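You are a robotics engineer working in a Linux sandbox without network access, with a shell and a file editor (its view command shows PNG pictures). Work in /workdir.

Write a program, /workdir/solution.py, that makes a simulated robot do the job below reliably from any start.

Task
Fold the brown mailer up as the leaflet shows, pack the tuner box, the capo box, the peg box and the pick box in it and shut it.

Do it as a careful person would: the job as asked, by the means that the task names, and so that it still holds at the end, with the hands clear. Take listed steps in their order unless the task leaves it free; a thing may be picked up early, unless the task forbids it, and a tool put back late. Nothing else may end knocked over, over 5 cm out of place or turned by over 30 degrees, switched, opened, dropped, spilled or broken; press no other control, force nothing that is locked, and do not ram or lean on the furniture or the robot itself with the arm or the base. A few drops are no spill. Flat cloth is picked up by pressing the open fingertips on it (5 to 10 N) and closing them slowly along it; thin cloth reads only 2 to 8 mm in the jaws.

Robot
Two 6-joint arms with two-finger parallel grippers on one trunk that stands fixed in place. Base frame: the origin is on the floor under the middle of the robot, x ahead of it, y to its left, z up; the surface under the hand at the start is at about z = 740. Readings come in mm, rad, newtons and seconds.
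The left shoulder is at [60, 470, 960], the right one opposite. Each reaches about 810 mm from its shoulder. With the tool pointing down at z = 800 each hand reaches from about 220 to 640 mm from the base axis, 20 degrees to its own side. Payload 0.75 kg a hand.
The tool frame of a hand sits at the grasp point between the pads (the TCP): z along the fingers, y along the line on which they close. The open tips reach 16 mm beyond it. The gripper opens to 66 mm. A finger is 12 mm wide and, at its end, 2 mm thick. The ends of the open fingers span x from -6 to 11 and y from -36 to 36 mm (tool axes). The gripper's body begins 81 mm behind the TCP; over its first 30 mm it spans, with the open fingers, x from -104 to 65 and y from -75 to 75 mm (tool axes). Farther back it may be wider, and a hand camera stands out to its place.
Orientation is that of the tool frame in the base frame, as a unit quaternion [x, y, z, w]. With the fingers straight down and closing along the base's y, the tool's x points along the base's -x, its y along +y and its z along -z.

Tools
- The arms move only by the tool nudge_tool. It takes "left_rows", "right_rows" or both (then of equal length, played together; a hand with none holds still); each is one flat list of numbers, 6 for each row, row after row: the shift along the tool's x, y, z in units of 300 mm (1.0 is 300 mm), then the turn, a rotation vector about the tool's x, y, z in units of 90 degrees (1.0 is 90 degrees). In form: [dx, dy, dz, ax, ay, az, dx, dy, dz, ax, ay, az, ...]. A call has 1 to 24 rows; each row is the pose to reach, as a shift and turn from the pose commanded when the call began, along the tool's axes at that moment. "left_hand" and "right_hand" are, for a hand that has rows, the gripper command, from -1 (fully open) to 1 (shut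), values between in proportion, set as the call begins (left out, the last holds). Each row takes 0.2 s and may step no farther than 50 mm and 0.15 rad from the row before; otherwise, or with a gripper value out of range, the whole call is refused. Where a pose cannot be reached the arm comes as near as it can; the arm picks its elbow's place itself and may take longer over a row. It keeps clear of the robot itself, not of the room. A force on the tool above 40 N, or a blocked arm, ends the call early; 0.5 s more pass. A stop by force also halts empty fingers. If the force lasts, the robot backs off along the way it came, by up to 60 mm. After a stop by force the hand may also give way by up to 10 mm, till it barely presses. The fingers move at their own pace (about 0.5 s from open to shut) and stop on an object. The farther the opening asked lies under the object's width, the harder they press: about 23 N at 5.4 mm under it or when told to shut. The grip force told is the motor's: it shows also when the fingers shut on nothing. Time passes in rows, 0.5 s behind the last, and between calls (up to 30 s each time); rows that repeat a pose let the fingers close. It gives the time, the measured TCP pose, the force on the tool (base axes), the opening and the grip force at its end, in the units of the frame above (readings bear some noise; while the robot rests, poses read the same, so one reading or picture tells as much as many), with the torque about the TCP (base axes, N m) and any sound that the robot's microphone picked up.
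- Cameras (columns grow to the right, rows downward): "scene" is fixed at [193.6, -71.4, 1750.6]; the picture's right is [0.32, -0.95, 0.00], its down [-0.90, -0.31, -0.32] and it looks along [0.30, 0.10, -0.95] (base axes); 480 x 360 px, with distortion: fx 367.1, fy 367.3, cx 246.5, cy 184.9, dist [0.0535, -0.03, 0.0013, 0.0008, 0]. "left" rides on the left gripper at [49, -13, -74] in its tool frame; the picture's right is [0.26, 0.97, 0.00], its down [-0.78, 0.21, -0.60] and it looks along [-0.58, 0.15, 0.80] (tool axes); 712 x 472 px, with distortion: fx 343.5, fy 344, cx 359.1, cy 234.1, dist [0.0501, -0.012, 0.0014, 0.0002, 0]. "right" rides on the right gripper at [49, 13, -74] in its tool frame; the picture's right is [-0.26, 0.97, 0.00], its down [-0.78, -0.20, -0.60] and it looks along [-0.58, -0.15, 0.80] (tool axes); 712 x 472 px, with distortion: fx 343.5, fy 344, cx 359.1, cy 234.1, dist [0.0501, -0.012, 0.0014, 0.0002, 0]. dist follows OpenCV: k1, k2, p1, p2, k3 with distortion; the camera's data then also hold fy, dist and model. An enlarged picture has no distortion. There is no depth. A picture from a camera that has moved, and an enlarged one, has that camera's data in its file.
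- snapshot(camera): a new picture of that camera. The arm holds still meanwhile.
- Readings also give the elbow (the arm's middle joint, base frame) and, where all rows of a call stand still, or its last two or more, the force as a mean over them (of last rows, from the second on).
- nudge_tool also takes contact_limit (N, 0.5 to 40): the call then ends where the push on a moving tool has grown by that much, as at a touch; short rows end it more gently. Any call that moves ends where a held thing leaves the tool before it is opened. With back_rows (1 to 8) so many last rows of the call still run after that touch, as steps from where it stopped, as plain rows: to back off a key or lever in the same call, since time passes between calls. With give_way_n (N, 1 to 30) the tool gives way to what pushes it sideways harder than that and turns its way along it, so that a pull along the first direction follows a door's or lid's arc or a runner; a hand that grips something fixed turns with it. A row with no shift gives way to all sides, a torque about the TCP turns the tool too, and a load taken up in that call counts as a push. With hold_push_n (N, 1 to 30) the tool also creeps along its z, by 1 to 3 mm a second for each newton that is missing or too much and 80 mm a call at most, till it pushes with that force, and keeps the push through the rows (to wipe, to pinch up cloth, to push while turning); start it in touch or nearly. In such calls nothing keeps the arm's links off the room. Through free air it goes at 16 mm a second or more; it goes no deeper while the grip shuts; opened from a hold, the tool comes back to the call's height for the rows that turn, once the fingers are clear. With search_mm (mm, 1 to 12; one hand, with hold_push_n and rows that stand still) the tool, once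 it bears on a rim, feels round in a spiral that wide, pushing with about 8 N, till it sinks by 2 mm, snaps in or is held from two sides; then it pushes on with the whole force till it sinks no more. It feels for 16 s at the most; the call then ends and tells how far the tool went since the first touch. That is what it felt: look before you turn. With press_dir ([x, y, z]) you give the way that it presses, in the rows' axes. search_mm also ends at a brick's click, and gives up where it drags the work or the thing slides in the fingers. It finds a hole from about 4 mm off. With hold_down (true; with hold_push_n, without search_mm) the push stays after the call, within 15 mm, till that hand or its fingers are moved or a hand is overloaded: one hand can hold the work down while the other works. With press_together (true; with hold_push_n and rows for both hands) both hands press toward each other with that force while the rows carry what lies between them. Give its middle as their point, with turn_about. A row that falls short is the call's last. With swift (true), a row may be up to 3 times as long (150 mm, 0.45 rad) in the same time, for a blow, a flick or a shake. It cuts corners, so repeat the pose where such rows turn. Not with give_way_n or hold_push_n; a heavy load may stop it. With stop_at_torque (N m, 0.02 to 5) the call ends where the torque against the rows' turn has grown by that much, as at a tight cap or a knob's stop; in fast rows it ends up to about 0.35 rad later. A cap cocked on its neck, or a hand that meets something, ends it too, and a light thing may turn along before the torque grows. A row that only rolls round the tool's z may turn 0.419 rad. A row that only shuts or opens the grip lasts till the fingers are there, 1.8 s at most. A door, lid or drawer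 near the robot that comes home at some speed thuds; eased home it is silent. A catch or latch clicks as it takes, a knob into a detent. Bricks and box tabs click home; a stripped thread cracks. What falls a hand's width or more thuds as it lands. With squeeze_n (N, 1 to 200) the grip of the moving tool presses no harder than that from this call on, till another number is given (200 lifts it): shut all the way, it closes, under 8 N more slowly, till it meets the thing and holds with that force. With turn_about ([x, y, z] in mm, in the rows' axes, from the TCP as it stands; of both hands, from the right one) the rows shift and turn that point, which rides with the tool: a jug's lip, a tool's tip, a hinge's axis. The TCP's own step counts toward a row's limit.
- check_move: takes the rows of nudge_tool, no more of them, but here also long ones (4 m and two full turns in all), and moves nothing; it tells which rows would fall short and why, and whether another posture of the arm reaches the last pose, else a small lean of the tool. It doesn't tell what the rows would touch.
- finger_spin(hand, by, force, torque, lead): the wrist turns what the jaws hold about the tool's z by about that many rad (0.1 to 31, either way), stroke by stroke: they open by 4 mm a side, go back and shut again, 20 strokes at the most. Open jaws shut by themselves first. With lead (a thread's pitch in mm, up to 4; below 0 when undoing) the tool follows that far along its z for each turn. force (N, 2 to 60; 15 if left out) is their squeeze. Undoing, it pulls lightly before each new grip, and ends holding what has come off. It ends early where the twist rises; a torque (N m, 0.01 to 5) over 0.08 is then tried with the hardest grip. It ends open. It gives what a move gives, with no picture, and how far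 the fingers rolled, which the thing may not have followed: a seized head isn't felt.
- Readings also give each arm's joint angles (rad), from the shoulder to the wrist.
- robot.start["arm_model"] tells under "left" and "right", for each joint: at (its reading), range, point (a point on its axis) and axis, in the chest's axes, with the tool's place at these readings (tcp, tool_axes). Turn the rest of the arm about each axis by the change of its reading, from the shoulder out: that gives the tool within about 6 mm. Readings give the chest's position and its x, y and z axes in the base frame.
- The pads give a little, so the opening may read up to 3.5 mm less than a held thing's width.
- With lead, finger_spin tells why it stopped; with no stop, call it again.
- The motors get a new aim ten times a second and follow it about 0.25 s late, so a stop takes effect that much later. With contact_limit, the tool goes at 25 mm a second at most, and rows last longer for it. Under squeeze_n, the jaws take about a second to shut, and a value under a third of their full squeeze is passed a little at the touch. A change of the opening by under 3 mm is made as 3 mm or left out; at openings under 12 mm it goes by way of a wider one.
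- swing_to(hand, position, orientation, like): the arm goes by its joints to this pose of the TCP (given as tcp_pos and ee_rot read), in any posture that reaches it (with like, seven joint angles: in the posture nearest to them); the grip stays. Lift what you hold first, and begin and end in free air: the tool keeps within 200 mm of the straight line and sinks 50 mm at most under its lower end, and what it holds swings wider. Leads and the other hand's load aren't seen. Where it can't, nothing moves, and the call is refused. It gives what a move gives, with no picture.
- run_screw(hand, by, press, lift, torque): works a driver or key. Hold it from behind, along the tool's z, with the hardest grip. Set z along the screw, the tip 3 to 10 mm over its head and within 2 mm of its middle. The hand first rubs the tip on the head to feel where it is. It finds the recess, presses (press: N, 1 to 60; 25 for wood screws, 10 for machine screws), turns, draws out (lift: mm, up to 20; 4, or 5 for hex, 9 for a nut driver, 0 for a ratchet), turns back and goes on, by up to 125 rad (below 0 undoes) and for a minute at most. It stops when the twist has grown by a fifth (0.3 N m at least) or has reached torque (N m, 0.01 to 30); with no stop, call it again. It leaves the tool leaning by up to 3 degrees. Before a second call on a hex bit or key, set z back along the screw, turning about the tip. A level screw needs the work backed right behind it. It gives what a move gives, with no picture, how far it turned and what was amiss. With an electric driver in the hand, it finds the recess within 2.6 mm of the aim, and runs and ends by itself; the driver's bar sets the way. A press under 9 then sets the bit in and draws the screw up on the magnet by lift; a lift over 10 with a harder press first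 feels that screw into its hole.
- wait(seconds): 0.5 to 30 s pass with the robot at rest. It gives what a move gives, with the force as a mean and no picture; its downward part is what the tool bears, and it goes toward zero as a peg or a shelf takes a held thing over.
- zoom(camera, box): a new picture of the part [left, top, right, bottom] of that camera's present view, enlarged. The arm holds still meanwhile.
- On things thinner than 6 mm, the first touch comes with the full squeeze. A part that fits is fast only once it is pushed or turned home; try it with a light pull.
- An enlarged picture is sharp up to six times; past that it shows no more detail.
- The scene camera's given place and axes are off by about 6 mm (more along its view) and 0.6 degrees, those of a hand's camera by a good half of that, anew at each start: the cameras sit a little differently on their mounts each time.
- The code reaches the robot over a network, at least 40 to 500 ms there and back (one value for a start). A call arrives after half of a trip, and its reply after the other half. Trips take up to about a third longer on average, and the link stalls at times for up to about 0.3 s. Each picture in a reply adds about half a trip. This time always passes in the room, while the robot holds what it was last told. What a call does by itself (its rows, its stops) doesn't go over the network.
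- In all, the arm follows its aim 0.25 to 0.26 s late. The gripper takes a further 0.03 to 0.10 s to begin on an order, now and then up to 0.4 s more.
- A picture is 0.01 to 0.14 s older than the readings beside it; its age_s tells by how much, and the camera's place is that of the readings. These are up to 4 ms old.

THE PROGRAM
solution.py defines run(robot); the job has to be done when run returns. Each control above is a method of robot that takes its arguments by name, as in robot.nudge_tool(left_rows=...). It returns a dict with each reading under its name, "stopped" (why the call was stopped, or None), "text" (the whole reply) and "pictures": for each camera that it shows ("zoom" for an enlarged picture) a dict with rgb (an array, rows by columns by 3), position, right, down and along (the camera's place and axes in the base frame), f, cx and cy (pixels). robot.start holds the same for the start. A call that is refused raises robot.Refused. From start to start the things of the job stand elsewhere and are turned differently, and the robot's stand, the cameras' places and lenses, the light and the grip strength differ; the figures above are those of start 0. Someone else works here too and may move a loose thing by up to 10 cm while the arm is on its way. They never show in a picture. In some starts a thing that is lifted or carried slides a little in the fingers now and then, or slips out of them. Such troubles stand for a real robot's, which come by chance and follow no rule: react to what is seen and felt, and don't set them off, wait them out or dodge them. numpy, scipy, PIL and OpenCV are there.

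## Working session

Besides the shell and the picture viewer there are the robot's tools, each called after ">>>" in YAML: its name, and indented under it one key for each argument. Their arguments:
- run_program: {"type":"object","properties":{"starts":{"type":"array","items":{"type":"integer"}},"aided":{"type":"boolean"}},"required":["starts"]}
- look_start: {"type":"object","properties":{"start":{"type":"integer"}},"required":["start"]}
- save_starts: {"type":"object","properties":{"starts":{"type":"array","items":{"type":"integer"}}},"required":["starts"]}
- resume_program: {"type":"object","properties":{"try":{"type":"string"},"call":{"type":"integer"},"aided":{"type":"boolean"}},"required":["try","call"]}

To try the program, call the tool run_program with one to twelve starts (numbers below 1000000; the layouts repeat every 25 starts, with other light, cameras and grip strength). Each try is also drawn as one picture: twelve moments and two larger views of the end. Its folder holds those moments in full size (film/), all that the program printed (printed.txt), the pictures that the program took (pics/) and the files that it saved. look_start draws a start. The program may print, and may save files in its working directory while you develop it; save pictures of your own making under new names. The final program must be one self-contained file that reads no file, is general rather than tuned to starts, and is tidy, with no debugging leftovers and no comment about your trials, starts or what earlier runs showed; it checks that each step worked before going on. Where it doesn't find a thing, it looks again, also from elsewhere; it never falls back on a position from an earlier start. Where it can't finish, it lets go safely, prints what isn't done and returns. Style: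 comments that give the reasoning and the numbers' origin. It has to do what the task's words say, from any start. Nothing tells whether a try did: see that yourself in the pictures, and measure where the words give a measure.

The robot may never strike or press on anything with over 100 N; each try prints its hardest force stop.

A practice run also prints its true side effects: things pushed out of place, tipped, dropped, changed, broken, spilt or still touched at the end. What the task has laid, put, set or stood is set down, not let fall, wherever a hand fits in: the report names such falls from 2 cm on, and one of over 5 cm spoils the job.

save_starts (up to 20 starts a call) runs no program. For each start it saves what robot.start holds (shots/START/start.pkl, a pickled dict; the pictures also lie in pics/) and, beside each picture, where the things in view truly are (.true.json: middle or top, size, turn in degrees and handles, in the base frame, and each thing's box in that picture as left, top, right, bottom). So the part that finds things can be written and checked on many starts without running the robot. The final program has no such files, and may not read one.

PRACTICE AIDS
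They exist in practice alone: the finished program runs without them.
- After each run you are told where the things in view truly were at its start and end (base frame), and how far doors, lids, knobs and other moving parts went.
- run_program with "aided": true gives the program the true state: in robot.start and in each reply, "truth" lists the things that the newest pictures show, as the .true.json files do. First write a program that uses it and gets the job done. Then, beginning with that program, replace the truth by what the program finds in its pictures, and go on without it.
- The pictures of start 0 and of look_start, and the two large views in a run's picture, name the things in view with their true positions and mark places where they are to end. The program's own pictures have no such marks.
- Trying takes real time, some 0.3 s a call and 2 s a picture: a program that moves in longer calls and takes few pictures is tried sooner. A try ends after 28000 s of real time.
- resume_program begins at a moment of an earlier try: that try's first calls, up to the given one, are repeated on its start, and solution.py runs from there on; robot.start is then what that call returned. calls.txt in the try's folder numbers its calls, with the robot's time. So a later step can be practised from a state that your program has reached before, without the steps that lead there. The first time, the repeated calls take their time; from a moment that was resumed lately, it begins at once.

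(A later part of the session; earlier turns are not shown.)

```bash
cd /workdir/w; cat src/a_geom.py src/b_arm.py
```

```text
from collections import namedtuple

import numpy as np
import cv2
from scipy.interpolate import interp1d
from scipy.ndimage import map_coordinates
from scipy.optimize import least_squares
from scipy.spatial.transform import Rotation

# --------------------------------------------------------------------------
# Small geometry helpers. Lengths are in mm throughout.
# --------------------------------------------------------------------------
TABLE = 740.0                          # height of the table top, from the task
UP = np.array([0.0, 0.0, 1.0])
MIRROR = np.diag([1.0, -1.0, 1.0])
LEFT, RIGHT = 1, -1                    # a side is the sign of y
HAND = {LEFT: 'left', RIGHT: 'right'}


class Trouble(Exception):
    """A step could not be done; the text says which."""


def sin(deg):
    return np.sin(np.radians(deg))


def cos(deg):
    return np.cos(np.radians(deg))


def unit(v):
    v = np.asarray(v, float)
    return v / np.linalg.norm(v)


def rot(v):
    """Rotation matrix of a rotation vector."""
    return cv2.Rodrigues(np.asarray(v, float))[0]


def rotvec(R):
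    return Rotation.from_matrix(R).as_rotvec()


def rot_y(a):
    c, s = np.cos(a), np.sin(a)
    return np.array([[c, 0, s], [0, 1, 0], [-s, 0, c]])


def rot_z(a):
    c, s = np.cos(a), np.sin(a)
    return np.array([[c, -s, 0], [s, c, 0], [0, 0, 1]])


def wrap(a):
    return (a + np.pi) % (2 * np.pi) - np.pi


def frame(z, y):
    """Tool axes with the fingers along z, closing as nearly along y as can be."""
    z = unit(z)
    y = unit(y - z * np.dot(y, z))
    return np.column_stack([np.cross(y, z), y, z])


from a_geom import *
# --------------------------------------------------------------------------
# Kinematics. Link lengths and ranges are those of robot.start["arm_model"];
# its third joint never moves and is left out.
# --------------------------------------------------------------------------
LOW = np.array([-3.054, -1.815, 0.035, -3.054, -1.832, -3.054])
HIGH = np.array([3.054, 1.222, 3.107, 3.054, 2.199, 3.054])
WRIST_DOWN = np.array([0, 0, 0, 0, 1.5, 0])      # picks the unflipped wrist
DOWN = frame(-UP, [0, 1, 0])

# A joint stops short of its aim by its friction (rad), and sags by its load
# (rad per mm of lever). Both are added to every command, which brings the
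# fingertips from about 8 mm to about 1.5 mm of the wanted path.
FRICTION = np.array([2.7, 11.5, 6.5, 2.5, 2.5, 2.5]) * 1e-3
SAG = np.array([0, 38, 24, 25, 25, 0]) * 1e-6
# Stiffness of the joints (N mm per rad), from the force read against their lag.
STIFFNESS = np.array([65, 200, 190, 15, 45, 10]) * 1e3
NO_PUSH = np.zeros(3)


def shoulder(side):
    return np.array([60.0, 470.0 * side, 960.0])


def chain(side, q):
    """Points on the joint axes, the axes, and the pose of the TCP."""
    s, top = -side, shoulder(side)
    waist = rot_z(s * q[0])
    upper = waist @ rot_y(q[1])
    fore = upper @ rot_y(q[2])
    rolled = fore @ rot_z(s * q[3])
    tool = rolled @ rot_y(q[4]) @ rot_z(s * q[5])
    elbow = top + upper @ [60, 0, 300]
    wrist = elbow + 300 * fore[:, 2]
    points = np.array([top, top, elbow, elbow, wrist, wrist])
    axes = np.array([s * UP, waist[:, 1], waist[:, 1], s * fore[:, 2], rolled[:, 1], s * tool[:, 2]])
    return points, axes, wrist + 200 * tool[:, 2], tool


def forward(side, q):
    return chain(side, q)[2:]


def postures(side, p, R):
    """Both wrist postures that give the pose, with the elbow up."""
    s, w = -side, p - 200 * R[:, 2] - shoulder(side)
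    upper, bend = np.hypot(60, 300), np.arctan2(60, 300)
    c = (w @ w - upper ** 2 - 300 ** 2) / (600 * upper)
    if abs(c) > 1:
        return []
    e = np.arccos(c)
    q0 = np.arctan2(w[1], w[0])
    q1 = np.arctan2(np.hypot(w[0], w[1]), w[2]) - np.arctan2(300 * np.sin(e), upper + 300 * c) - bend
    M = (rot_z(q0) @ rot_y(q1 + e + bend)).T @ R
    q3, q4, q5 = np.arctan2(M[1, 2], M[0, 2]), np.arccos(np.clip(M[2, 2], -1, 1)), np.arctan2(M[2, 1], -M[2, 0])
    return [np.array([s * q0, q1, e + bend, s * q3, q4, s * q5]),
            np.array([s * q0, q1, e + bend, wrap(s * q3 + np.pi), -q4, wrap(s * q5 + np.pi)])]


def lead(side, q, push=NO_PUSH):
    """How far the command has to lead the joints to bear the arm's weight and push (N) with the fingertips."""
    points, axes, tcp, tool = chain(side, q)
    load = np.array([tcp, points[4], tcp, tcp, tcp, tcp])
    return (SAG * np.cross(axes, load - points)[:, 2]
            + np.cross(axes, tcp + 16 * tool[:, 2] - points) @ push / STIFFNESS)


def joint_line(start, end):
    """Joints turning evenly, but the two rolls wait while the wrist is stretched: there a pose doesn't tell them apart."""
    line = np.linspace(start, end, 60)
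    progress = np.r_[0, np.cumsum(np.clip(np.abs(line[1:, 4]) - 0.2, 1e-3, 0.3))]
    line[:, [3, 5]] = start[[3, 5]] + np.outer(progress / progress[-1], (end - start)[[3, 5]])
    return line


# What calibration finds for an arm, and how large each part may be: joint zeros
# (rad), the shoulder's place (mm) and lean (rad), the camera's place and turn.
ERROR_SPREAD = np.array([0.02, 0.01, 0.015, 0.05, 0.04, 0.05, 3, 3, 3, 0.007, 0.007,
                         3, 3, 3, 0.005, 0.005, 0.005])


Pose = namedtuple('Pose', 'p R push', defaults=[NO_PUSH])


def between(a, b, t):
    a, b = Pose(*a), Pose(*b)
    return Pose(a.p + t * (b.p - a.p), a.R @ rot(t * rotvec(a.R.T @ b.R)), a.push + t * (b.push - a.push))


def steps_between(a, b, step, turn):
    """Rows needed at `step` mm, `turn` rad and 6 N a row."""
    a, b = Pose(*a), Pose(*b)
    return 1 + int(max(np.linalg.norm(b.p - a.p) / step, np.linalg.norm(rotvec(a.R.T @ b.R)) / turn,
                       np.linalg.norm(b.push - a.push) / 6))


def moved(pose, by, push=NO_PUSH):
    return Pose(pose[0] + by, pose[1], push)


def withdrawn(pose, by):
    """The pose drawn back along the fingers."""
    return moved(pose, -by * pose[1][:, 2])


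class Arm:
    """One arm: its readings, its last command and its calibration."""

    def __init__(self, side, start):
        self.side, self.name = side, HAND[side]
        self.errors = np.zeros(len(ERROR_SPREAD))
        self.read(start)
        self.wanted = self.q.copy()             # what the joints should read
        self.push = NO_PUSH
        self.command = self.q + lead(side, self.q)
        self.in_step = False                    # is `command` known exactly?
        picture = start['pictures'][self.name]
        p, R = forward(side, self.q)
        view = np.column_stack([picture['right'], picture['down'], picture['along']])
        self.mount = R.T @ (picture['position'] - p), Rotation.from_matrix(R.T @ view).as_matrix()

    def read(self, reply):
        """Take the readings; the TCP reading refines the rounded joint angles."""
        q = np.delete(np.array(reply[self.name + '_joint angles']), 2)
        p = np.array(reply[self.name + '_tcp_pos'])
        R = Rotation.from_quat(reply[self.name + '_ee_rot']).as_matrix()
        points, axes, tcp, tool = chain(self.side, q)
        J = np.vstack([np.cross(axes, tcp - points).T, 100 * axes.T, 30 * np.eye(6)])
        miss = np.r_[p - tcp, 100 * rotvec(R @ tool.T), np.zeros(6)]
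        self.q = q + np.linalg.lstsq(J, miss, rcond=None)[0]
        self.width, self.squeeze = reply[self.name + '_width'], reply[self.name + '_grip_force']
        self.force = np.array(reply[self.name + '_wrist_force'])

    def pose(self, q=None, errors=None):
        """Where the TCP truly is at these joint readings (by default the present ones)."""
        errors = self.errors if errors is None else errors
        p, R = forward(self.side, (self.q if q is None else q) + errors[:6])
        lean, top = rot([*errors[9:11], 0]), shoulder(self.side)
        return lean @ (p - top) + top + errors[6:9], lean @ R

    def aim(self):
        """Where the TCP was last sent."""
        return Pose(*self.pose(self.wanted), self.push)

    def postures(self, pose):
        """All joint readings within range that put the TCP at a true pose."""
        lean, top = rot([*self.errors[9:11], 0]).T, shoulder(self.side)
        found = postures(self.side, lean @ (pose[0] - top - self.errors[6:9]) + top, lean @ pose[1])
        found = [q - self.errors[:6] for q in found]
        return [q for q in found if (q > LOW + 0.03).all() and (q < HIGH - 0.03).all()]

    def joints_for(self, pose, near=WRIST_DOWN):
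        """The posture nearest to `near`, or None if the pose is out of reach."""
        return min(self.postures(pose), key=lambda q: np.abs(q - near).sum(), default=None)

    def follow(self, q, pose):
        """The joints at a pose close to that of q."""
        found = self.joints_for(pose, q)
        if found is None or np.abs(found - q).max() > 1:
            raise Trouble('the %s hand cannot reach %s' % (self.name, np.round(pose[0])))
        return found

    def posture_for(self, way):
        """The nearest posture at the first pose from which the arm can follow all the others."""
        for start in sorted(self.postures(way[0]), key=lambda q: np.abs(q - self.wanted).sum() + abs(q[3])):
            try:
                q = start
                for a, b in zip(way, way[1:]):
                    for t in np.linspace(0, 1, 1 + steps_between(a, b, 15, 0.07))[1:]:
                        q = self.follow(q, between(a, b, t))
                return start
            except Trouble:
                pass
        raise Trouble('the %s hand cannot work at %s' % (self.name, np.round(way[0][0])))

    def camera(self, picture, q=None, errors=None):
        """The picture with its camera put where it truly was."""
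        errors = self.errors if errors is None else errors
        p, R = self.pose(q, errors)
        view = R @ rot(errors[14:]) @ self.mount[1]
        return dict(picture, position=p + R @ (self.mount[0] + errors[11:14]),
                    right=view[:, 0], down=view[:, 1], along=view[:, 2])


class Arms:
    """Moves both arms along true paths. A `ways` maps a side to its poses."""

    def __init__(self, robot):
        self.robot = robot
        self.arm = {side: Arm(side, robot.start) for side in HAND}

    def take(self, reply):
        for arm in self.arm.values():
            arm.read(reply)
        return reply

    def play(self, paths, jaws=None, **options):
        """Run paths of (joints, push), one entry a row. Returns why it stopped, or None."""
        count = max(len(path) for path in paths.values())
        plans = {}
        for side, path in paths.items():
            path = [(self.arm[side].wanted, self.arm[side].push), *path, *[path[-1]] * (count + 2 - len(path))]
            aims = np.array([q + lead(side, q, push) for q, push in path])
            way = np.clip(np.diff(aims, axis=0) / 3e-4, -1, 1)
            way[-2] = way[-3]                   # push till the joints are there, then relax
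            plans[side] = [(*step, aim + FRICTION * w) for step, aim, w in zip(path[1:], aims[1:], way)]
        for side, width in (jaws or {}).items():
            options[HAND[side] + '_hand'] = float(np.clip(1 - width / 33, -1, 1))
        for part in np.array_split(np.arange(count + 2), (count + 25) // 24):
            for side, plan in plans.items():
                arm = self.arm[side]
                p0, R0 = forward(side, arm.command)
                poses = [forward(side, plan[i][2]) for i in part]
                rows = [np.r_[R0.T @ (p - p0) / 300, rotvec(R0.T @ R) / (np.pi / 2)] for p, R in poses]
                options[arm.name + '_rows'] = np.concatenate(rows).tolist()
                arm.wanted, arm.push, arm.command = plan[part[-1]]
            reply = self.take(self.robot.nudge_tool(**options))
            stopped = reply['stopped'] or ('out of reach' in reply['text'] and 'a row fell short')
            if stopped:
                for arm in self.arm.values():   # a stop sets both commands to the measured poses
                    arm.wanted, arm.push, arm.in_step = arm.q, NO_PUSH, False
                    arm.command = arm.q + lead(side, arm.q)
                return stopped
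        return None

    def move(self, ways, step=10.0, turn=0.07, **options):
        """Go straight through the poses, `step` mm and `turn` rad a row at most."""
        now = {side: self.arm[side].aim() for side in ways}
        paths = {side: [(self.arm[side].wanted, self.arm[side].push)] for side in ways}
        for k in range(max(len(way) for way in ways.values())):
            goal = {side: way[min(k, len(way) - 1)] for side, way in ways.items()}
            n = max(steps_between(now[side], goal[side], step, turn) for side in ways)
            for side, path in paths.items():
                for t in np.arange(1, n + 1) / n:
                    pose = between(now[side], goal[side], t)
                    path.append((self.arm[side].follow(path[-1][0], pose), pose.push))
            now = goal
        return self.play({side: path[1:] for side, path in paths.items()}, **options)

    def swing(self, ways, **options):
        """Go through free air to the first pose of each way, in a posture that allows the rest of it."""
        goals = {side: self.arm[side].posture_for(way) for side, way in ways.items()}
        lines = {side: joint_line(self.arm[side].wanted, q) for side, q in goals.items()}
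        # A row may step 50 mm and 0.15 rad; the rest is left for the friction term.
        rows = 0
        for side, line in lines.items():
            poses = [forward(side, q) for q in line]
            rows = np.maximum(rows, [max(np.linalg.norm(a[0] - b[0]) / 32, np.linalg.norm(rotvec(a[1].T @ b[1])) / 0.11, jump / 0.2)
                                     for a, b, jump in zip(poses, poses[1:], np.abs(np.diff(line, axis=0)).max(1))])
        rows = np.r_[0, np.cumsum(rows + 1e-6)]
        at = np.linspace(0, rows[-1], 2 + int(rows[-1]))[1:]
        stopped = self.play({side: [(q, NO_PUSH) for q in interp1d(rows, line, axis=0)(at)] for side, line in lines.items()}, **options)
        for side, q in goals.items():
            arm = self.arm[side]
            if not stopped and (not arm.in_step or np.abs(arm.q - q).max() > 0.5):
                # Rows count from the last command, which is not reported; swing_to sets it.
                p, R = forward(side, arm.command)
                self.take(self.robot.swing_to(hand=arm.name, position=p.tolist(),
                                              orientation=Rotation.from_matrix(R).as_quat().tolist(),
                                              like=np.insert(arm.command, 2, 0).tolist()))
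                arm.in_step = True
        return stopped

    def grip(self, jaws, **options):
        """Set the openings (mm) and give the fingers time to get there."""
        return self.play({side: [(self.arm[side].wanted, self.arm[side].push)] * 3 for side in jaws}, jaws, **options)

    def park(self, *sides):
        """Take the hands up and out of the scene camera's view of the work."""
        self.swing({side: [(np.array([290.0, 390.0 * side, 1010.0]), DOWN)] for side in sides or HAND})
```

```bash
cd /workdir/w; cat src/c_model.py src/d_see.py
```

```text
from b_arm import *
# --------------------------------------------------------------------------
# The mailer. Its own axes: origin in the middle of the floor panel, u toward
# the lid, v to the left, z up from the table. The outlines were measured on
# pictures of the flat blank. A fold angle is 0 when flat, 90 when made.
# --------------------------------------------------------------------------
CARD = 3.0                     # thickness
HINGE_Z = CARD / 2             # creases lie in the card's middle plane
WALL_U = 55.5                  # creases of the front and back wall
EAR_V, OUTER_V, TOP_V, INNER_V, EDGE_V = 90.0, 93.3, 150.4, 157.0, 211.3
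LID_U, FLAP_U, WING_V = 112.3, 218.5, 82.1
TAG = {LEFT: 'L', RIGHT: 'R'}


def make_panels():
    """name -> (parent, point on the crease, crease axis, flat outline)."""
    def flip(points, su, sv):
        return [(su * u, sv * v) for u, v in points]

    def strip(u0, u1, v0, v1):
        return [(-u0, v0), (u0, v0), (u1, v1), (-u1, v1)]

    notch = [(-112 + 11 * sin(a), 11 * cos(a)) for a in range(0, 181, 45)]
    flap = [(FLAP_U, 76.8), (249.5, 76.8), (259.5, 74.1), (266.8, 66.8), (269.5, 56.8)]
    ear = [(58.8, EAR_V), (58.8, 137), (62, 140.2), (94.5, 140.2), (108, 116), (110.5, EAR_V)]
    wing = [(114.8, WING_V), (118, 95), (128, 108), (143, 120), (160, 129.2), (196, 129.2), (212.5, WING_V)]
    panels = {
        'floor': (None, None, None, strip(WALL_U, WALL_U, -OUTER_V, OUTER_V)),
        'front': ('floor', (-WALL_U, 0), (0, 1),
                  [(-WALL_U, -EAR_V), (-WALL_U, EAR_V), (-112, EAR_V)] + notch + [(-112, -EAR_V)]),
        'back': ('floor', (WALL_U, 0), (0, -1), [(WALL_U, -EAR_V), (WALL_U, EAR_V), (LID_U, EAR_V), (LID_U, -EAR_V)]),
        'lid': ('back', (LID_U, 0), (0, -1), [(LID_U, -WING_V), (LID_U, WING_V), (FLAP_U, WING_V), (FLAP_U, -WING_V)]),
        'flap': ('lid', (FLAP_U, 0), (0, -1), flap + flip(flap[::-1], 1, -1)),
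    }
    for s, t in TAG.items():
        panels['backear' + t] = ('back', (0, EAR_V * s), (s, 0), flip(ear, 1, s))
        panels['frontear' + t] = ('front', (0, EAR_V * s), (s, 0), flip(ear, -1, s))
        panels['outer' + t] = ('floor', (0, OUTER_V * s), (s, 0), strip(56.5, 56.5, OUTER_V * s, TOP_V * s))
        panels['top' + t] = ('outer' + t, (0, TOP_V * s), (s, 0), strip(53, 52.6, TOP_V * s, INNER_V * s))
        panels['inner' + t] = ('top' + t, (0, INNER_V * s), (s, 0), strip(52.6, 49.6, INNER_V * s, EDGE_V * s))
        panels['wing' + t] = ('lid', (0, WING_V * s), (s, 0), flip(wing, 1, s))
    return panels


PANELS = make_panels()


class Mailer(dict):
    """The mailer's state: x, y (mm) and yaw (degrees) of its floor, how far the floor is
    tipped up about its front crease, and every fold angle."""

    def __missing__(self, name):
        return 0.0

    def but(self, **changes):
        return Mailer(self, **changes)

    def axes(self):
        return rot_z(np.radians(self['yaw'])) @ rot_y(-np.radians(self['tipped']))

    def point(self, uvz):
        front = np.array([self['x'] - WALL_U * cos(self['yaw']), self['y'] - WALL_U * sin(self['yaw']), TABLE])
        return (np.asarray(uvz, float) + [WALL_U, 0, 0]) @ self.axes().T + front

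    def local(self, p):
        return (p - self.point([0, 0, 0])) @ self.axes()

    def placed(self):
        """name -> (R, t) that take flat coordinates, z from the middle plane, to the room."""
        out = {'floor': (self.axes(), self.point([0, 0, HINGE_Z]))}
        for name, (parent, at, axis, _) in PANELS.items():
            if parent:
                R, t = out[parent]
                fold, at = rot(np.radians(self[name]) * np.array([*axis, 0.0])), np.array([*at, 0.0])
                out[name] = R @ fold, t + R @ (at - fold @ at)
        return out

    def tcp(self, side, uvz, R, tip, push=NO_PUSH):
        """The TCP pose that puts the tool point `tip` at uvz.

        All is given as for the left hand, and mirrored for the right one."""
        p = np.asarray(uvz, float) - R @ tip
        if side == RIGHT:
            p, R, push = MIRROR @ p, MIRROR @ R @ MIRROR, MIRROR @ push
        return Pose(self.point(p), self.axes() @ R, self.axes() @ push)

    def riding(self, side, panel, uv, R, tip, push=NO_PUSH):
        """Like tcp, but the place and R are given on a panel of the flat blank and fold with it."""
        turn, shift = self.placed()[panel + TAG[side] * (panel not in PANELS)]
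        flip = np.eye(3) if side == LEFT else MIRROR
        return Pose(turn @ flip @ (np.array([*uv, 0.0]) - R @ tip) + shift, turn @ flip @ R @ flip, push)


from c_model import *
# --------------------------------------------------------------------------
# Seeing the mailer. Its faces are brown; the table is grey and its cut edges
# are nearly black, so red minus blue drops to nothing along its outline.
# --------------------------------------------------------------------------


def project(camera, points):
    d = np.asarray(points, float) - camera['position']
    z = np.maximum(d @ camera['along'], 1.0)
    x, y = d @ camera['right'] / z, d @ camera['down'] / z
    if camera.get('dist') is not None:
        k1, k2, p1, p2, k3 = camera['dist']
        r2 = np.minimum(x * x + y * y, 3.0)
        g = 1 + k1 * r2 + k2 * r2 ** 2 + k3 * r2 ** 3
        x, y = (x * g + 2 * p1 * x * y + p2 * (r2 + 2 * x * x),
                y * g + p1 * (r2 + 2 * y * y) + 2 * p2 * x * y)
    return np.stack([camera['f'] * x + camera['cx'], camera.get('fy', camera['f']) * y + camera['cy']], -1)


def view_axes(camera):
    return np.column_stack([camera['right'], camera['down'], camera['along']])


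def shifted(camera, by):
    """The camera moved by by[:3] (mm) and turned by by[3:] (rad)."""
    view = rot(by[3:]) @ view_axes(camera)
    return dict(camera, position=camera['position'] + by[:3], right=view[:, 0], down=view[:, 1], along=view[:, 2])


def sample(image, pixels, outside=0.0):
    return map_coordinates(image, [pixels[..., 1], pixels[..., 0]], order=1, cval=outside)


def table_colour(rgb):
    """The table is the commonest of the bright things that are least brown."""
    f = cv2.GaussianBlur(rgb.astype(np.float32), (0, 0), 1.5)
    grey, warmth = f.mean(2), np.log((f[..., 0] + 4) / (f[..., 2] + 4))
    bright = grey > 0.6 * np.percentile(grey, 90)
    return np.median(f[bright & (warmth < np.percentile(warmth[bright], 10) + 0.1)], 0)


class Sight:
    """A picture with its true camera, its colours taken relative to the table's."""

    def __init__(self, camera, white=None):
        self.camera = camera
        white = table_colour(camera['rgb']) if white is None else white
        self.colour = cv2.GaussianBlur(camera['rgb'].astype(np.float32), (0, 0), 0.7) / white.astype(np.float32)
        self.brown = self.colour[..., 0] - self.colour[..., 2]
        # The arms are the only broad dark grey things; what they hide counts neither way.
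        dark = (self.colour.mean(2) < 0.42) & (self.brown < 0.05)
        arms = cv2.morphologyEx(dark.astype(np.uint8), cv2.MORPH_OPEN, np.ones((9, 9), np.uint8))
        self.brown[cv2.dilate(arms, np.ones((7, 7), np.uint8)) > 0] = np.nan


def make_marks(spacing=4.0):
    """Points along all panel borders: panel number, flat place, outward normal."""
    marks, fences = [], []
    for number, (_, _, _, outline) in enumerate(PANELS.values()):
        outline = np.array(outline, np.float32)
        if cv2.contourArea(outline, True) < 0:
            outline = outline[::-1]
        for a, b in zip(outline, np.roll(outline, -1, 0)):
            length = np.linalg.norm(b - a)
            t, n = (b - a) / length, int((length - 3) / spacing)
            marks += [(number, *(a + t * (1.5 + (k + 0.5) / n * (length - 3))), 0, t[1], -t[0], 0) for k in range(n)]
        hull = cv2.convexHull(outline)[:, 0].astype(float)
        sides = np.roll(hull, -1, 0) - hull
        normals = sides[:, ::-1] * [1, -1] / np.linalg.norm(sides, axis=1)[:, None]
        fences.append((normals, (normals * hull).sum(1)))
    marks = np.array(marks, float)
    return marks[:, 0].astype(int), marks[:, 1:4], marks[:, 4:7], fences


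MARK_PANEL, MARK_AT, MARK_OUT, FENCES = make_marks()


def panel_poses(mailer):
    placed = mailer.placed().values()
    return np.array([R for R, _ in placed]), np.array([t for _, t in placed])


def first_hit(poses, eye, targets):
    """For rays from the eye: how far along (1 is the target) a card face is met, and whose."""
    nearest, whose = np.full(len(targets), np.inf), np.full(len(targets), -1)
    for number, (R, t, (normals, limits)) in enumerate(zip(*poses, FENCES)):
        start, ray = (eye - t) @ R, (targets - eye) @ R
        far = (np.sign(start[2]) * CARD / 2 - start[2]) / (ray[:, 2] + 1e-12)
        hit = (far > 0) & (far < nearest) & ((start[:2] + far[:, None] * ray[:, :2]) @ normals.T < limits).all(1)
        nearest[hit], whose[hit] = far[hit], number
    return nearest, whose


class Border:
    """The marks at which a camera sees a brown face end, for one state of the mailer."""

    def __init__(self, mailer, camera):
        poses = panel_poses(mailer)
        R, t = poses[0][MARK_PANEL], poses[1][MARK_PANEL]
        eye, normal = camera['position'], R[:, :, 2]
        flat = MARK_AT + np.outer(np.sign(((eye - t) * normal).sum(1)), UP) * CARD / 2
        at, out = np.einsum('nij,nj->ni', R, flat) + t, np.einsum('nij,nj->ni', R, MARK_OUT)
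        distance = np.linalg.norm(at - eye, axis=1)
        ray, pixel = (at - eye) / distance[:, None], distance / camera['f']
        across = np.cross(np.cross(normal, out), ray)
        across /= np.linalg.norm(across, axis=1)[:, None]
        across *= np.sign((across * out).sum(1))[:, None]
        step = across * pixel[:, None]
        seen = (first_hit(poses, eye, at - 0.5 * step)[1] == MARK_PANEL) & (first_hit(poses, eye, at - 3 * step)[1] >= 0)
        # Just outside there has to be no other face, or else the panel's own dark cut edge.
        band = -CARD * np.sign(flat[:, 2]) * (normal * across).sum(1) / pixel
        beyond = np.minimum(first_hit(poses, eye, at + step)[0], first_hit(poses, eye, at + 3 * step)[0])
        keep = seen & (np.isinf(beyond) | (band > 1.8) & ((beyond - 1) * distance > 6))
        self.panel, self.flat, self.at = MARK_PANEL[keep], flat[keep], at[keep]
        self.pixels = project(camera, self.at)
        self.normals = project(camera, self.at + step[keep]) - self.pixels
        along = project(camera, self.at + np.cross(normal, out)[keep]) - self.pixels
        along /= np.linalg.norm(along, axis=1)[:, None]
        self.normals -= along * (self.normals * along).sum(1)[:, None]
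        self.normals /= np.linalg.norm(self.normals, axis=1)[:, None]

    def points(self, mailer):
        R, t = panel_poses(mailer)
        return np.einsum('nij,nj->ni', R[self.panel], self.flat) + t[self.panel]

    def match(self, sight, reach):
        """Search `reach` pixels either way. Returns the pixels found, which were, and which were in view."""
        steps = np.arange(-reach - 2, reach + 2.01, 0.5)
        brown = sample(sight.brown, self.pixels[:, None] + steps[None, :, None] * self.normals[:, None], np.nan)
        inner, outer = brown[:, :-8], np.minimum(brown[:, 8:], brown[:, 6:-2])
        drop = np.nan_to_num(brown[:, 2:-6] - brown[:, 6:-2])
        score = drop * ((outer < 0.55 * inner) & (inner > 0.05)) * (1 - 0.3 * (steps[4:-4] / reach) ** 2)
        rows, best = np.arange(len(score)), score.argmax(1)
        k = np.clip(best, 1, score.shape[1] - 2)
        a, b, c = drop[rows, k - 1], drop[rows, k], drop[rows, k + 1]
        offset = steps[4 + k] + 0.5 * np.clip((a - c) / (2 * (a - 2 * b + c) - 1e-9), -1, 1)
        found = (k == best) & (score[rows, k] > 0.025)
        return self.pixels + offset[:, None] * self.normals, found, np.isfinite(brown[:, len(steps) // 2])


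def robust_step(misses, x, spread, scale):
    """One Gauss-Newton step on pixel misses, with a prior of the given spread round 0."""
    e = misses(x)
    J = np.column_stack([(misses(x + d) - e) / d.sum() for d in np.diag(spread * 0.01)])
    weights = 1 / (1 + (e / scale) ** 2)
    H = J.T @ (J * weights[:, None]) + np.diag(spread ** -2.0)
    return x - np.linalg.solve(H, J.T @ (weights * e) + x / spread ** 2), H


def locate_camera(sight, mailer):
    """Where a camera stood, from its view of the flat blank: (camera, information matrix) or None."""
    told = sight.camera
    # An arm's pose is off by up to 6 degrees: first try picture shifts and rolls that large.
    mask = cv2.GaussianBlur(np.nan_to_num(np.clip(sight.brown / 0.2, 0, 1) * 2 - 1), (0, 0), 3)
    shifts = np.mgrid[-60:61:6, -60:61:6].reshape(2, -1).T
    best, x = -np.inf, np.zeros(6)
    for roll in np.radians(np.arange(-8, 9, 2)):
        border = Border(mailer, shifted(told, np.r_[0, 0, 0, roll * told['along']]))
        at = border.pixels + shifts[:, None]
        score = (sample(mask, at - 5 * border.normals) - sample(mask, at + 5 * border.normals)).sum(1)
        if score.max() > best:
            best, (du, dv) = score.max(), 0.85 * shifts[score.argmax()] / told['f']
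            x[3:] = roll * told['along'] + dv * told['right'] - du * told['down']
    for reach in (20, 12, 8, 5, 4, 3):
        border = Border(mailer, shifted(told, x))
        pixels, found, in_view = border.match(sight, reach)
        if found.sum() < 60:
            return None

        def misses(by):
            return ((project(shifted(told, by), border.at) - pixels) * border.normals).sum(1)[found]

        for _ in range(3):
            x, H = robust_step(misses, x, np.array([15, 15, 15, 0.1, 0.1, 0.1]), max(0.7, reach / 6))
    if (np.abs(misses(x)) < 1).sum() < 0.7 * in_view.sum():
        return None
    return shifted(told, x), H


def refine(sights, mailer, spread, reaches=(8, 5, 3, 3)):
    """Fit the named parts of the state; `spread` tells how far each may be off."""
    names, x = list(spread), np.zeros(len(spread))

    def state(by):
        return mailer.but(**{name: mailer[name] + d for name, d in zip(names, by)})

    for reach in reaches:
        borders = [Border(state(x), sight.camera) for sight in sights]
        matches = [border.match(sight, reach) for border, sight in zip(borders, sights)]

        def misses(by):
            return np.concatenate([((project(s.camera, b.points(state(by))) - m[0]) * b.normals).sum(1)[m[1]]
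                                   for s, b, m in zip(sights, borders, matches)])

        for _ in range(2):
            x, _ = robust_step(misses, x, np.array(list(spread.values()), float), max(0.7, reach / 5))
    return state(x)


def agreement(sights, mailer, names=PANELS):
    """How many border marks of these panels are in view, and the share of them that is seen in place."""
    numbers = [list(PANELS).index(name) for name in names]
    hits = total = 0
    for sight in sights:
        border = Border(mailer, sight.camera)
        pixels, found, in_view = border.match(sight, 3)
        mine = np.isin(border.panel, numbers) & in_view
        hits += (mine & found & (np.linalg.norm(pixels - border.pixels, axis=1) < 1.5)).sum()
        total += mine.sum()
    return total, hits / max(total, 1)
```

```bash
cd /workdir/w; cat src/e_look.py src/f_fold.py
```

```text
from d_see import *
# --------------------------------------------------------------------------
# Looking and calibrating.
# --------------------------------------------------------------------------
POSE = ('x', 'y', 'yaw')

# Views of the flat blank for calibration, as for the left hand: lean of the
# fingers toward the robot and toward the other side (as slopes), roll (rad),
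# the camera's distance, and how far left of the middle it looks. They differ
# in every joint and span the postures in which the hands then work.
CALIBRATION_VIEWS = ((0, 0.35, 0, 330, 60), (-0.1, 0.5, 1.5, 280, 30), (0, 1.2, 1.5, 260, 90),
                     (0, 1.4, 0, 260, 90), (0.3, 1.0, 0.4, 260, 20), (-0.5, 0.9, -1.3, 260, 60),
                     (0.3, 0.3, -1.2, 280, 110), (-0.6, 0.1, 2.4, 260, 110))


def find_blank(sight):
    """The flat blank anywhere within reach, by matching its shape on a map of the table."""
    cell, reach = 4.0, 75                       # mm; cells from the middle to the farthest corner
    xs, ys = np.arange(-100, 900, cell), np.arange(-600, 600, cell)
    ground = np.stack([*np.meshgrid(xs, ys, indexing='ij'), np.full((len(xs), len(ys)), TABLE)], -1)
    brown = sample(sight.brown, project(sight.camera, ground), np.nan)
    brown = np.nan_to_num(np.clip(brown / 0.2, 0, 1) * 2 - 1).astype(np.float32)
    best = -np.inf, None
    for yaw in range(-180, 180, 4):
        shape = np.zeros((2 * reach + 1,) * 2, np.uint8)
        for _, _, _, outline in PANELS.values():
            corners = np.array(outline) @ rot_z(np.radians(yaw))[:2, :2].T / cell + reach
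            cv2.fillPoly(shape, [np.round(corners[:, ::-1]).astype(np.int32)], 1)
        # Only a band each side of the outline counts, so the wooden floor gains nothing.
        brush = np.ones((7, 7), np.uint8)
        pattern = 2.0 * shape - cv2.erode(shape, brush) - cv2.dilate(shape, brush)
        score = cv2.matchTemplate(brown, pattern.astype(np.float32), cv2.TM_CCORR)
        i, j = np.unravel_index(score.argmax(), score.shape)
        if score[i, j] > best[0]:
            best = score[i, j], Mailer(x=xs[i + reach], y=ys[j + reach], yaw=float(yaw))
    return refine([sight], best[1], dict(x=10, y=10, yaw=5))


class Eyes(Arms):
    """The arms with their cameras and what is known of the mailer."""

    def __init__(self, robot):
        super().__init__(robot)
        self.scene = dict(robot.start['pictures']['scene'])
        self.scene_error = np.zeros(6)
        self.mailer = None

    def overview(self):
        return Sight(shifted(self.robot.snapshot(camera='scene')['pictures']['scene'], self.scene_error))

    def close_view(self, points):
        """An enlarged scene picture that just holds these points."""
        pixels = project(shifted(self.scene, self.scene_error), points)
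        size = np.array(self.scene['rgb'].shape[1::-1], float)
        middle = (pixels.max(0) + pixels.min(0)) / 2
        half = size / 2 * np.clip(((np.ptp(pixels, axis=0) + 12) / size).max(), 1 / 6, 1)
        middle = np.clip(middle, half, size - half)
        box = [int(round(v)) for v in (*(middle - half), *(middle + half))]
        return Sight(shifted(self.robot.zoom(camera='scene', box=box)['pictures']['zoom'], self.scene_error))

    def mailer_view(self, mailer=None, names=PANELS):
        placed = (mailer or self.mailer).placed()
        return self.close_view([placed[n][0] @ [*p, 0] + placed[n][1] for n in names for p in PANELS[n][3]])

    def hand_view(self, side):
        arm = self.arm[side]
        return Sight(arm.camera(self.robot.snapshot(camera=arm.name)['pictures'][arm.name]))

    def look_for_blank(self):
        """Find the flat blank with the scene camera. Returns the close view too."""
        for _ in range(3):
            rough = find_blank(self.overview())
            sight = self.mailer_view(rough)
            located = locate_camera(sight, rough)
            if located:
                return refine([sight], rough, dict(x=10, y=10, yaw=5)), sight
            self.park()
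        raise Trouble('the flat mailer was not found')

    def calibration_views(self, side, blank):
        arm, views = self.arm[side], []
        for back, across, roll, distance, v in CALIBRATION_VIEWS:
            R = frame([-back, -side * across, -1], [0, 1, 0]) @ rot_z(side * roll)
            eye = blank.point([20, 0, 0]) + [0, side * v, 0] - distance * R @ unit([-0.35, 0, 0.93])
            eye[0] = max(eye[0], 270)           # off the robot's deck
            p = eye - R @ arm.mount[0]
            p[2] = max(p[2], TABLE + 100)
            while (q := arm.joints_for((p, R))) is None or q[2] < 0.6:
                p += [-3, 10 * side, 0]         # back toward the shoulder till the elbow is bent
                if abs(p[1]) > 400:
                    break
            else:
                self.swing({side: [(p, R)]})
                sight = self.hand_view(side)
                located = locate_camera(sight, blank)
                if located:
                    # Edge noise of half a pixel, plus what the arm model can't explain.
                    spread = np.linalg.inv(located[1]) / 4 + np.diag([0.3] * 3 + [0.001] * 3) ** 2
                    views.append((arm, arm.q.copy(), located[0], np.linalg.cholesky(np.linalg.inv(spread)).T))
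        self.park(side)
        return views

    def calibrate(self):
        """Use the flat blank as a target to find the errors of both arms and all cameras."""
        n = len(ERROR_SPREAD)
        spread = np.r_[ERROR_SPREAD, ERROR_SPREAD, 12, 12, 0.02]
        for _ in range(4):
            blank, sight = self.look_for_blank()
            views = {side: self.calibration_views(side, blank) for side in HAND}
            after, _ = self.look_for_blank()
            if max(abs(after[k] - blank[k]) for k in POSE) > 1 or min(map(len, views.values())) < 5:
                continue                        # it was moved meanwhile, or badly seen
            middle = blank.point([0, 0, 0])

            def corrected(camera, x):
                """A camera located against the blank, when the blank truly lies x[-3:] farther."""
                lever = camera['position'] - middle
                return shifted(camera, np.r_[rot_z(x[-1]) @ lever - lever + [x[-3], x[-2], 0], 0, 0, x[-1]])

            def misses(x):
                out = [x / spread]
                for arm, q, located, weight in views[LEFT] + views[RIGHT]:
                    model = arm.camera({}, q, x[:n] if arm.side == LEFT else x[n:2 * n])
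                    seen = corrected(located, x)
                    out.append(weight @ np.r_[model['position'] - seen['position'],
                                              rotvec(view_axes(model) @ view_axes(seen).T)])
                return np.concatenate(out)

            fit = least_squares(misses, 0 * spread, x_scale=spread, loss='soft_l1', f_scale=3, max_nfev=12)
            if np.median(np.abs(fit.fun[len(spread):])) > 2:
                continue
            x = fit.x
            self.arm[LEFT].errors, self.arm[RIGHT].errors = x[:n], x[n:2 * n]
            seen, told = corrected(locate_camera(sight, blank)[0], x), sight.camera
            self.scene_error = np.r_[seen['position'] - told['position'], rotvec(view_axes(seen) @ view_axes(told).T)]
            self.mailer = blank.but(x=blank['x'] + x[-3], y=blank['y'] + x[-2], yaw=blank['yaw'] + np.degrees(x[-1]))
            return
        raise Trouble('the arms could not be calibrated on the flat mailer')


from e_look import *
# --------------------------------------------------------------------------
# Folding. Poses are given in the mailer's axes as for the left hand.
# --------------------------------------------------------------------------
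U, V = np.array([1.0, 0, 0]), np.array([0, 1.0, 0])
OPEN, SHUT = 66.0, 0.0
TIP = np.array([2.5, 0, 16])           # the shut fingertips, in the tool's axes
SLIDING = 0.5                          # friction of card on the table
FOR_FRONT = dict(x=350.0, y=45.0, yaw=-10.0)
FOR_BACK = dict(x=360.0, y=20.0, yaw=2.0)


def finger(width, which=1):
    """The inner edge of one fingertip, in the tool's axes."""
    return TIP + [0, which * width / 2, 0]


def leaning(out, back=0.0, jaws=V):
    """Fingers down, the wrist leaning `out` degrees to the hand's side and `back` toward the robot."""
    return frame([sin(back) / cos(back), -sin(out) / cos(out), -1], jaws)


class Folder(Eyes):

    def at(self, side, uvz, R, tip=TIP, push=NO_PUSH):
        return self.mailer.tcp(side, uvz, R, tip, np.asarray(push, float))

    def slide(self, goal):
        """Drag the mailer with a fingertip each side; they grip it better than the table does."""
        R, press = leaning(30), 4.0
        self.swing({s: [self.at(s, (0, 122, 70), R)] for s in HAND}, jaws={s: SHUT for s in HAND})
        self.move({s: [self.at(s, (0, 122, z), R, push=-f * UP) for z, f in ((10, 0), (CARD, 0), (CARD, press))] for s in HAND})
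        start, ways = self.mailer, {s: [] for s in HAND}
        for t in np.linspace(0, 1, 6):
            self.mailer = start.but(**{k: start[k] + t * (goal[k] - start[k]) for k in POSE})
            for s in HAND:
                ways[s].append(self.at(s, (0, 122, CARD), R, push=-press * UP))
        for s, way in ways.items():
            steps = np.diff([pose.p for pose in way], axis=0)
            ways[s] = [Pose(p, R, push + SLIDING * press * step / (np.linalg.norm(step) + 0.1))
                       for (p, R, push), step in zip(way, [steps[0], *steps])]
        self.move(ways, step=8)
        R = leaning(30)
        self.move({s: [self.at(s, (0, 122, z), R) for z in (CARD, 10, 70)] for s in HAND})

    def track(self, **spread):
        sight = self.mailer_view()
        self.mailer = refine([sight], self.mailer, dict(dict(x=5, y=5, yaw=3), **spread), (12, 8, 5, 3, 3))
        return sight

    def note(self, side, tag='', tip=TIP):
        pass

    def hold(self, side, u, v, out=45, force=7):
        """Pin the mailer down with shut fingertips."""
        R = leaning(out)
        self.swing({side: [self.at(side, (u, v, 50), R)]}, jaws={side: SHUT})
        self.move({side: [self.at(side, (u, v, z), R, push=-f * UP) for z, f in ((10, 0), (CARD + 1, 0), (CARD + 1, force))]})

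    def lift_off(self, side, by=50):
        p, R, _ = self.arm[side].aim()
        self.move({side: [(p, R), (p + 12 * UP, R), (p + by * UP, R)]})

    def tip_at(self, side, tip=TIP):
        """Where a tool point is, in the mailer's axes as for the left hand."""
        p, R = self.arm[side].pose()
        return self.mailer.local(p + R @ (tip * [1, side, 1])) * [1, side, 1]

    def pinch_pose(self, side, pinned, out, tilt, width, push=NO_PUSH, roll=1, back=0):
        """The inner fingertip at `pinned`, the outer one farther out and `tilt` degrees up."""
        jaws = out * cos(tilt) + UP * sin(tilt)
        R = frame((out * sin(tilt) - UP * cos(tilt)) * cos(back) + U * sin(back), roll * jaws)
        return self.at(side, pinned + jaws * (width + 2) / 2, R, push=push)

    def raise_panel(self, side, crease, out, r, angle=0, roll=1, stages=5):
        """Work a panel up until it stands between the shut jaws of one hand."""
        arm, pinned, level = self.arm[side], np.array([*crease, CARD]) - 5 * out, -2.5
        press = -13 * UP

        def tilt(first, last, width, push, **options):
            steps = np.linspace(first, last, 2 + int(abs(last - first) / 8))[1:]
            self.move({side: [self.pinch_pose(side, pinned, out, t, width, push, roll) for t in steps]}, **options)

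        width = min(OPEN, r * cos(angle) + 9)
        above, near, on, pressed = (self.pinch_pose(side, pinned + z * UP, out, level, width, push, roll)
                                    for z, push in ((70, NO_PUSH), (9, NO_PUSH), (0, NO_PUSH), (0, press)))
        self.swing({side: [above, on, self.pinch_pose(side, pinned, out, 54, width - 20, roll=roll)]}, jaws={side: width})
        self.move({side: [near, on, pressed]}, step=8)
        self.note(side, 'down')
        for _ in range(stages):
            self.grip({side: r - 12 if angle < 8 else SHUT}, squeeze_n=8.5 if angle < 28 else 14)
            self.grip({side: r - 12 if angle < 8 else SHUT})
            self.note(side, 'pinched')
            width = arm.width
            if width < 35:
                break
            if width > r - 6:
                pinned = pinned + out * ((self.tip_at(side) - pinned) @ out - width / 2 - 1)
            tilt(level, 54, width, press - 3 * out, turn=0.05)
            self.note(side, 'up')
            if arm.width < (r - 14 if angle < 8 else 1):
                return False
            width = arm.width
            tilt(54, 25, width, press)
            tilt(25, level, min(width + 8, OPEN), press, jaws={side: min(width + 8, OPEN)})
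            self.note(side, 'level')
            angle += 18
        else:
            return True
        self.move({side: [self.pinch_pose(side, pinned, out, level, CARD, press, roll)]}, squeeze_n=200, step=3)
        self.note(side, 'shut')
        return True

    def fork_pose(self, side, crease, out, angle, r=10, push=NO_PUSH, roll=-1, mailer=None):
        """The jaws astride a panel that stands at this angle, their tips r from its crease."""
        radial = out * cos(angle) + UP * sin(angle)
        R = frame(-radial, roll * (out * sin(angle) - UP * cos(angle)))
        return (mailer or self.mailer).tcp(side, np.array([*crease, HINGE_Z]) + r * radial, R, TIP, np.array(push, float))

    def lid_grip(self, mailer, push=NO_PUSH, short=0, pitch=0, tip=TIP, at=(WALL_U + 88, 72)):
        """The right hand astride the side edge of the lid, near its crease."""
        R = frame(-(V * cos(26) + U * sin(26)) * cos(pitch) - UP * sin(pitch), UP)
        return mailer.riding(RIGHT, 'lid', at, R, tip + [0, 0, short], mailer.axes() @ push)

    def fold_front(self):
        if not self.raise_panel(LEFT, (-WALL_U, 60), -U, 56.5, roll=-1):
            raise Trouble('front')
        at = self.tip_at(LEFT)
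        self.move({LEFT: [self.fork_pose(LEFT, at[:2], -U, a, at[2] + 1.5, -8 * UP) for a in (95, 105, 115, 125, 132, 138)]})
        self.note(LEFT, 'fork')
        self.robot.wait(seconds=25)
        self.move({LEFT: [self.fork_pose(LEFT, at[:2], -U, a, at[2] + 1.5, -3 * UP) for a in (125, 110, 95, 80)]})
        self.mailer['front'] = 78

    def fold_back(self):
        self.track(x=10, y=10, yaw=5, front=10)
        at, start = self.tip_at(LEFT), self.mailer

        def fork(angle, lift=0, push=NO_PUSH, r=0):
            p, R, push = self.fork_pose(LEFT, at[:2], -U, angle, at[2] - HINGE_Z + r, push)
            return Pose(p + lift * UP, R, push)

        def scoop(v):
            return self.lid_grip(start, pitch=36, tip=finger(50, -1) - [0, 5, 0], at=(WALL_U + 88 + (v - 72) * 0.3, v))

        def carry(pitch, push=NO_PUSH, **state):
            self.mailer = start.but(**state)
            return self.lid_grip(self.mailer, push, pitch=pitch, tip=finger(50, -1) + [0, 1.5, 0], at=(WALL_U + 88, 68))

        self.move({LEFT: [fork(90), fork(92, 60, UP)]}, step=6)
        self.note(LEFT, 'lifted')
        p, R, _ = scoop(145)
        self.swing({RIGHT: [(p + 70 * UP, R)] + [self.lid_grip(start.but(back=a)) for a in (30, 60, 90, 120, 142)]}, jaws={RIGHT: 50})
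        self.move({RIGHT: [scoop(145), scoop(100)]}, step=6)
        self.note(RIGHT, 'under', finger(50, -1))
        self.move({LEFT: [fork(86)], RIGHT: [carry(10, tipped=19)]}, step=5, turn=0.05)
        self.note(RIGHT, 'carried', finger(50, -1))
        self.grip({LEFT: 34})
        self.move({LEFT: [fork(88, r=80)]})
        R = leaning(8, 27, -V)
        self.swing({LEFT: [start.tcp(LEFT, (15, -10, z), R, TIP) for z in (110, 0)]}, jaws={LEFT: SHUT})
        self.move({LEFT: [start.tcp(LEFT, (15, -10, 30), R, TIP)]})
        self.note(LEFT, 'over')
        for tipped, back, force in ((12, 15, 5), (6, 30, 7), (0, 48, 9)):
            way = {RIGHT: [carry(6, 2 * UP, tipped=tipped, back=back)],
                   LEFT: [start.tcp(LEFT, (15, -10, CARD + 72 * sin(tipped)), R, TIP, -force * UP)]}
            self.move(way, step=4)
            self.note(LEFT, 'break'); self.note(RIGHT, 'break', finger(50, -1))
        self.mailer = start.but(back=56)
        self.move({RIGHT: [self.lid_grip(self.mailer)]}, step=8, jaws={RIGHT: SHUT}, squeeze_n=200)
        self.note(RIGHT, 'gripped')
        if not 1 < self.arm[RIGHT].width < 6:
            raise Trouble('lid missed')
        for a, f in ((66, 1), (76, 2), (86, 4), (96, 6)):
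            self.mailer = start.but(back=a)
            self.move({RIGHT: [self.lid_grip(self.mailer, np.array([-2.5, 1, -f]))],
                       LEFT: [start.tcp(LEFT, (15, -10, CARD), R, TIP, np.array([1, -1, -9]))]}, step=6, turn=0.05)
            self.note(RIGHT, 'up')
        drag = np.array([-2, 0, -6])
        self.move({RIGHT: [self.lid_grip(self.mailer, drag)],
                   LEFT: [start.tcp(LEFT, at, R, TIP) for at in ((15, -10, CARD), (11, -10, 15), (-20, 20, 120))]})
        self.park(LEFT)
        self.note(RIGHT, 'alone')
        for back in (106, 116, 126, 135, 142):
            t = min(1, (back - 96) / 30)
            self.mailer = start.but(back=back, **{k: start[k] + t * (FOR_BACK[k] - start[k]) for k in ('y', 'yaw')})
            self.move({RIGHT: [self.lid_grip(self.mailer, drag)]}, step=6, turn=0.05)
            self.note(RIGHT, 'drag')
        self.overview(); self.note(RIGHT, 'drag')
        self.robot.wait(seconds=25)
        self.move({RIGHT: [self.lid_grip(self.mailer.but(back=a), drag * (a - 85) / 50) for a in (130, 115, 100, 85)]})
        self.note(RIGHT, 'back')
        self.mailer['back'] = 82
        self.grip({RIGHT: 30})
        self.move({RIGHT: [self.lid_grip(self.mailer, short=75)]})
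        self.note(RIGHT, 'off')
```

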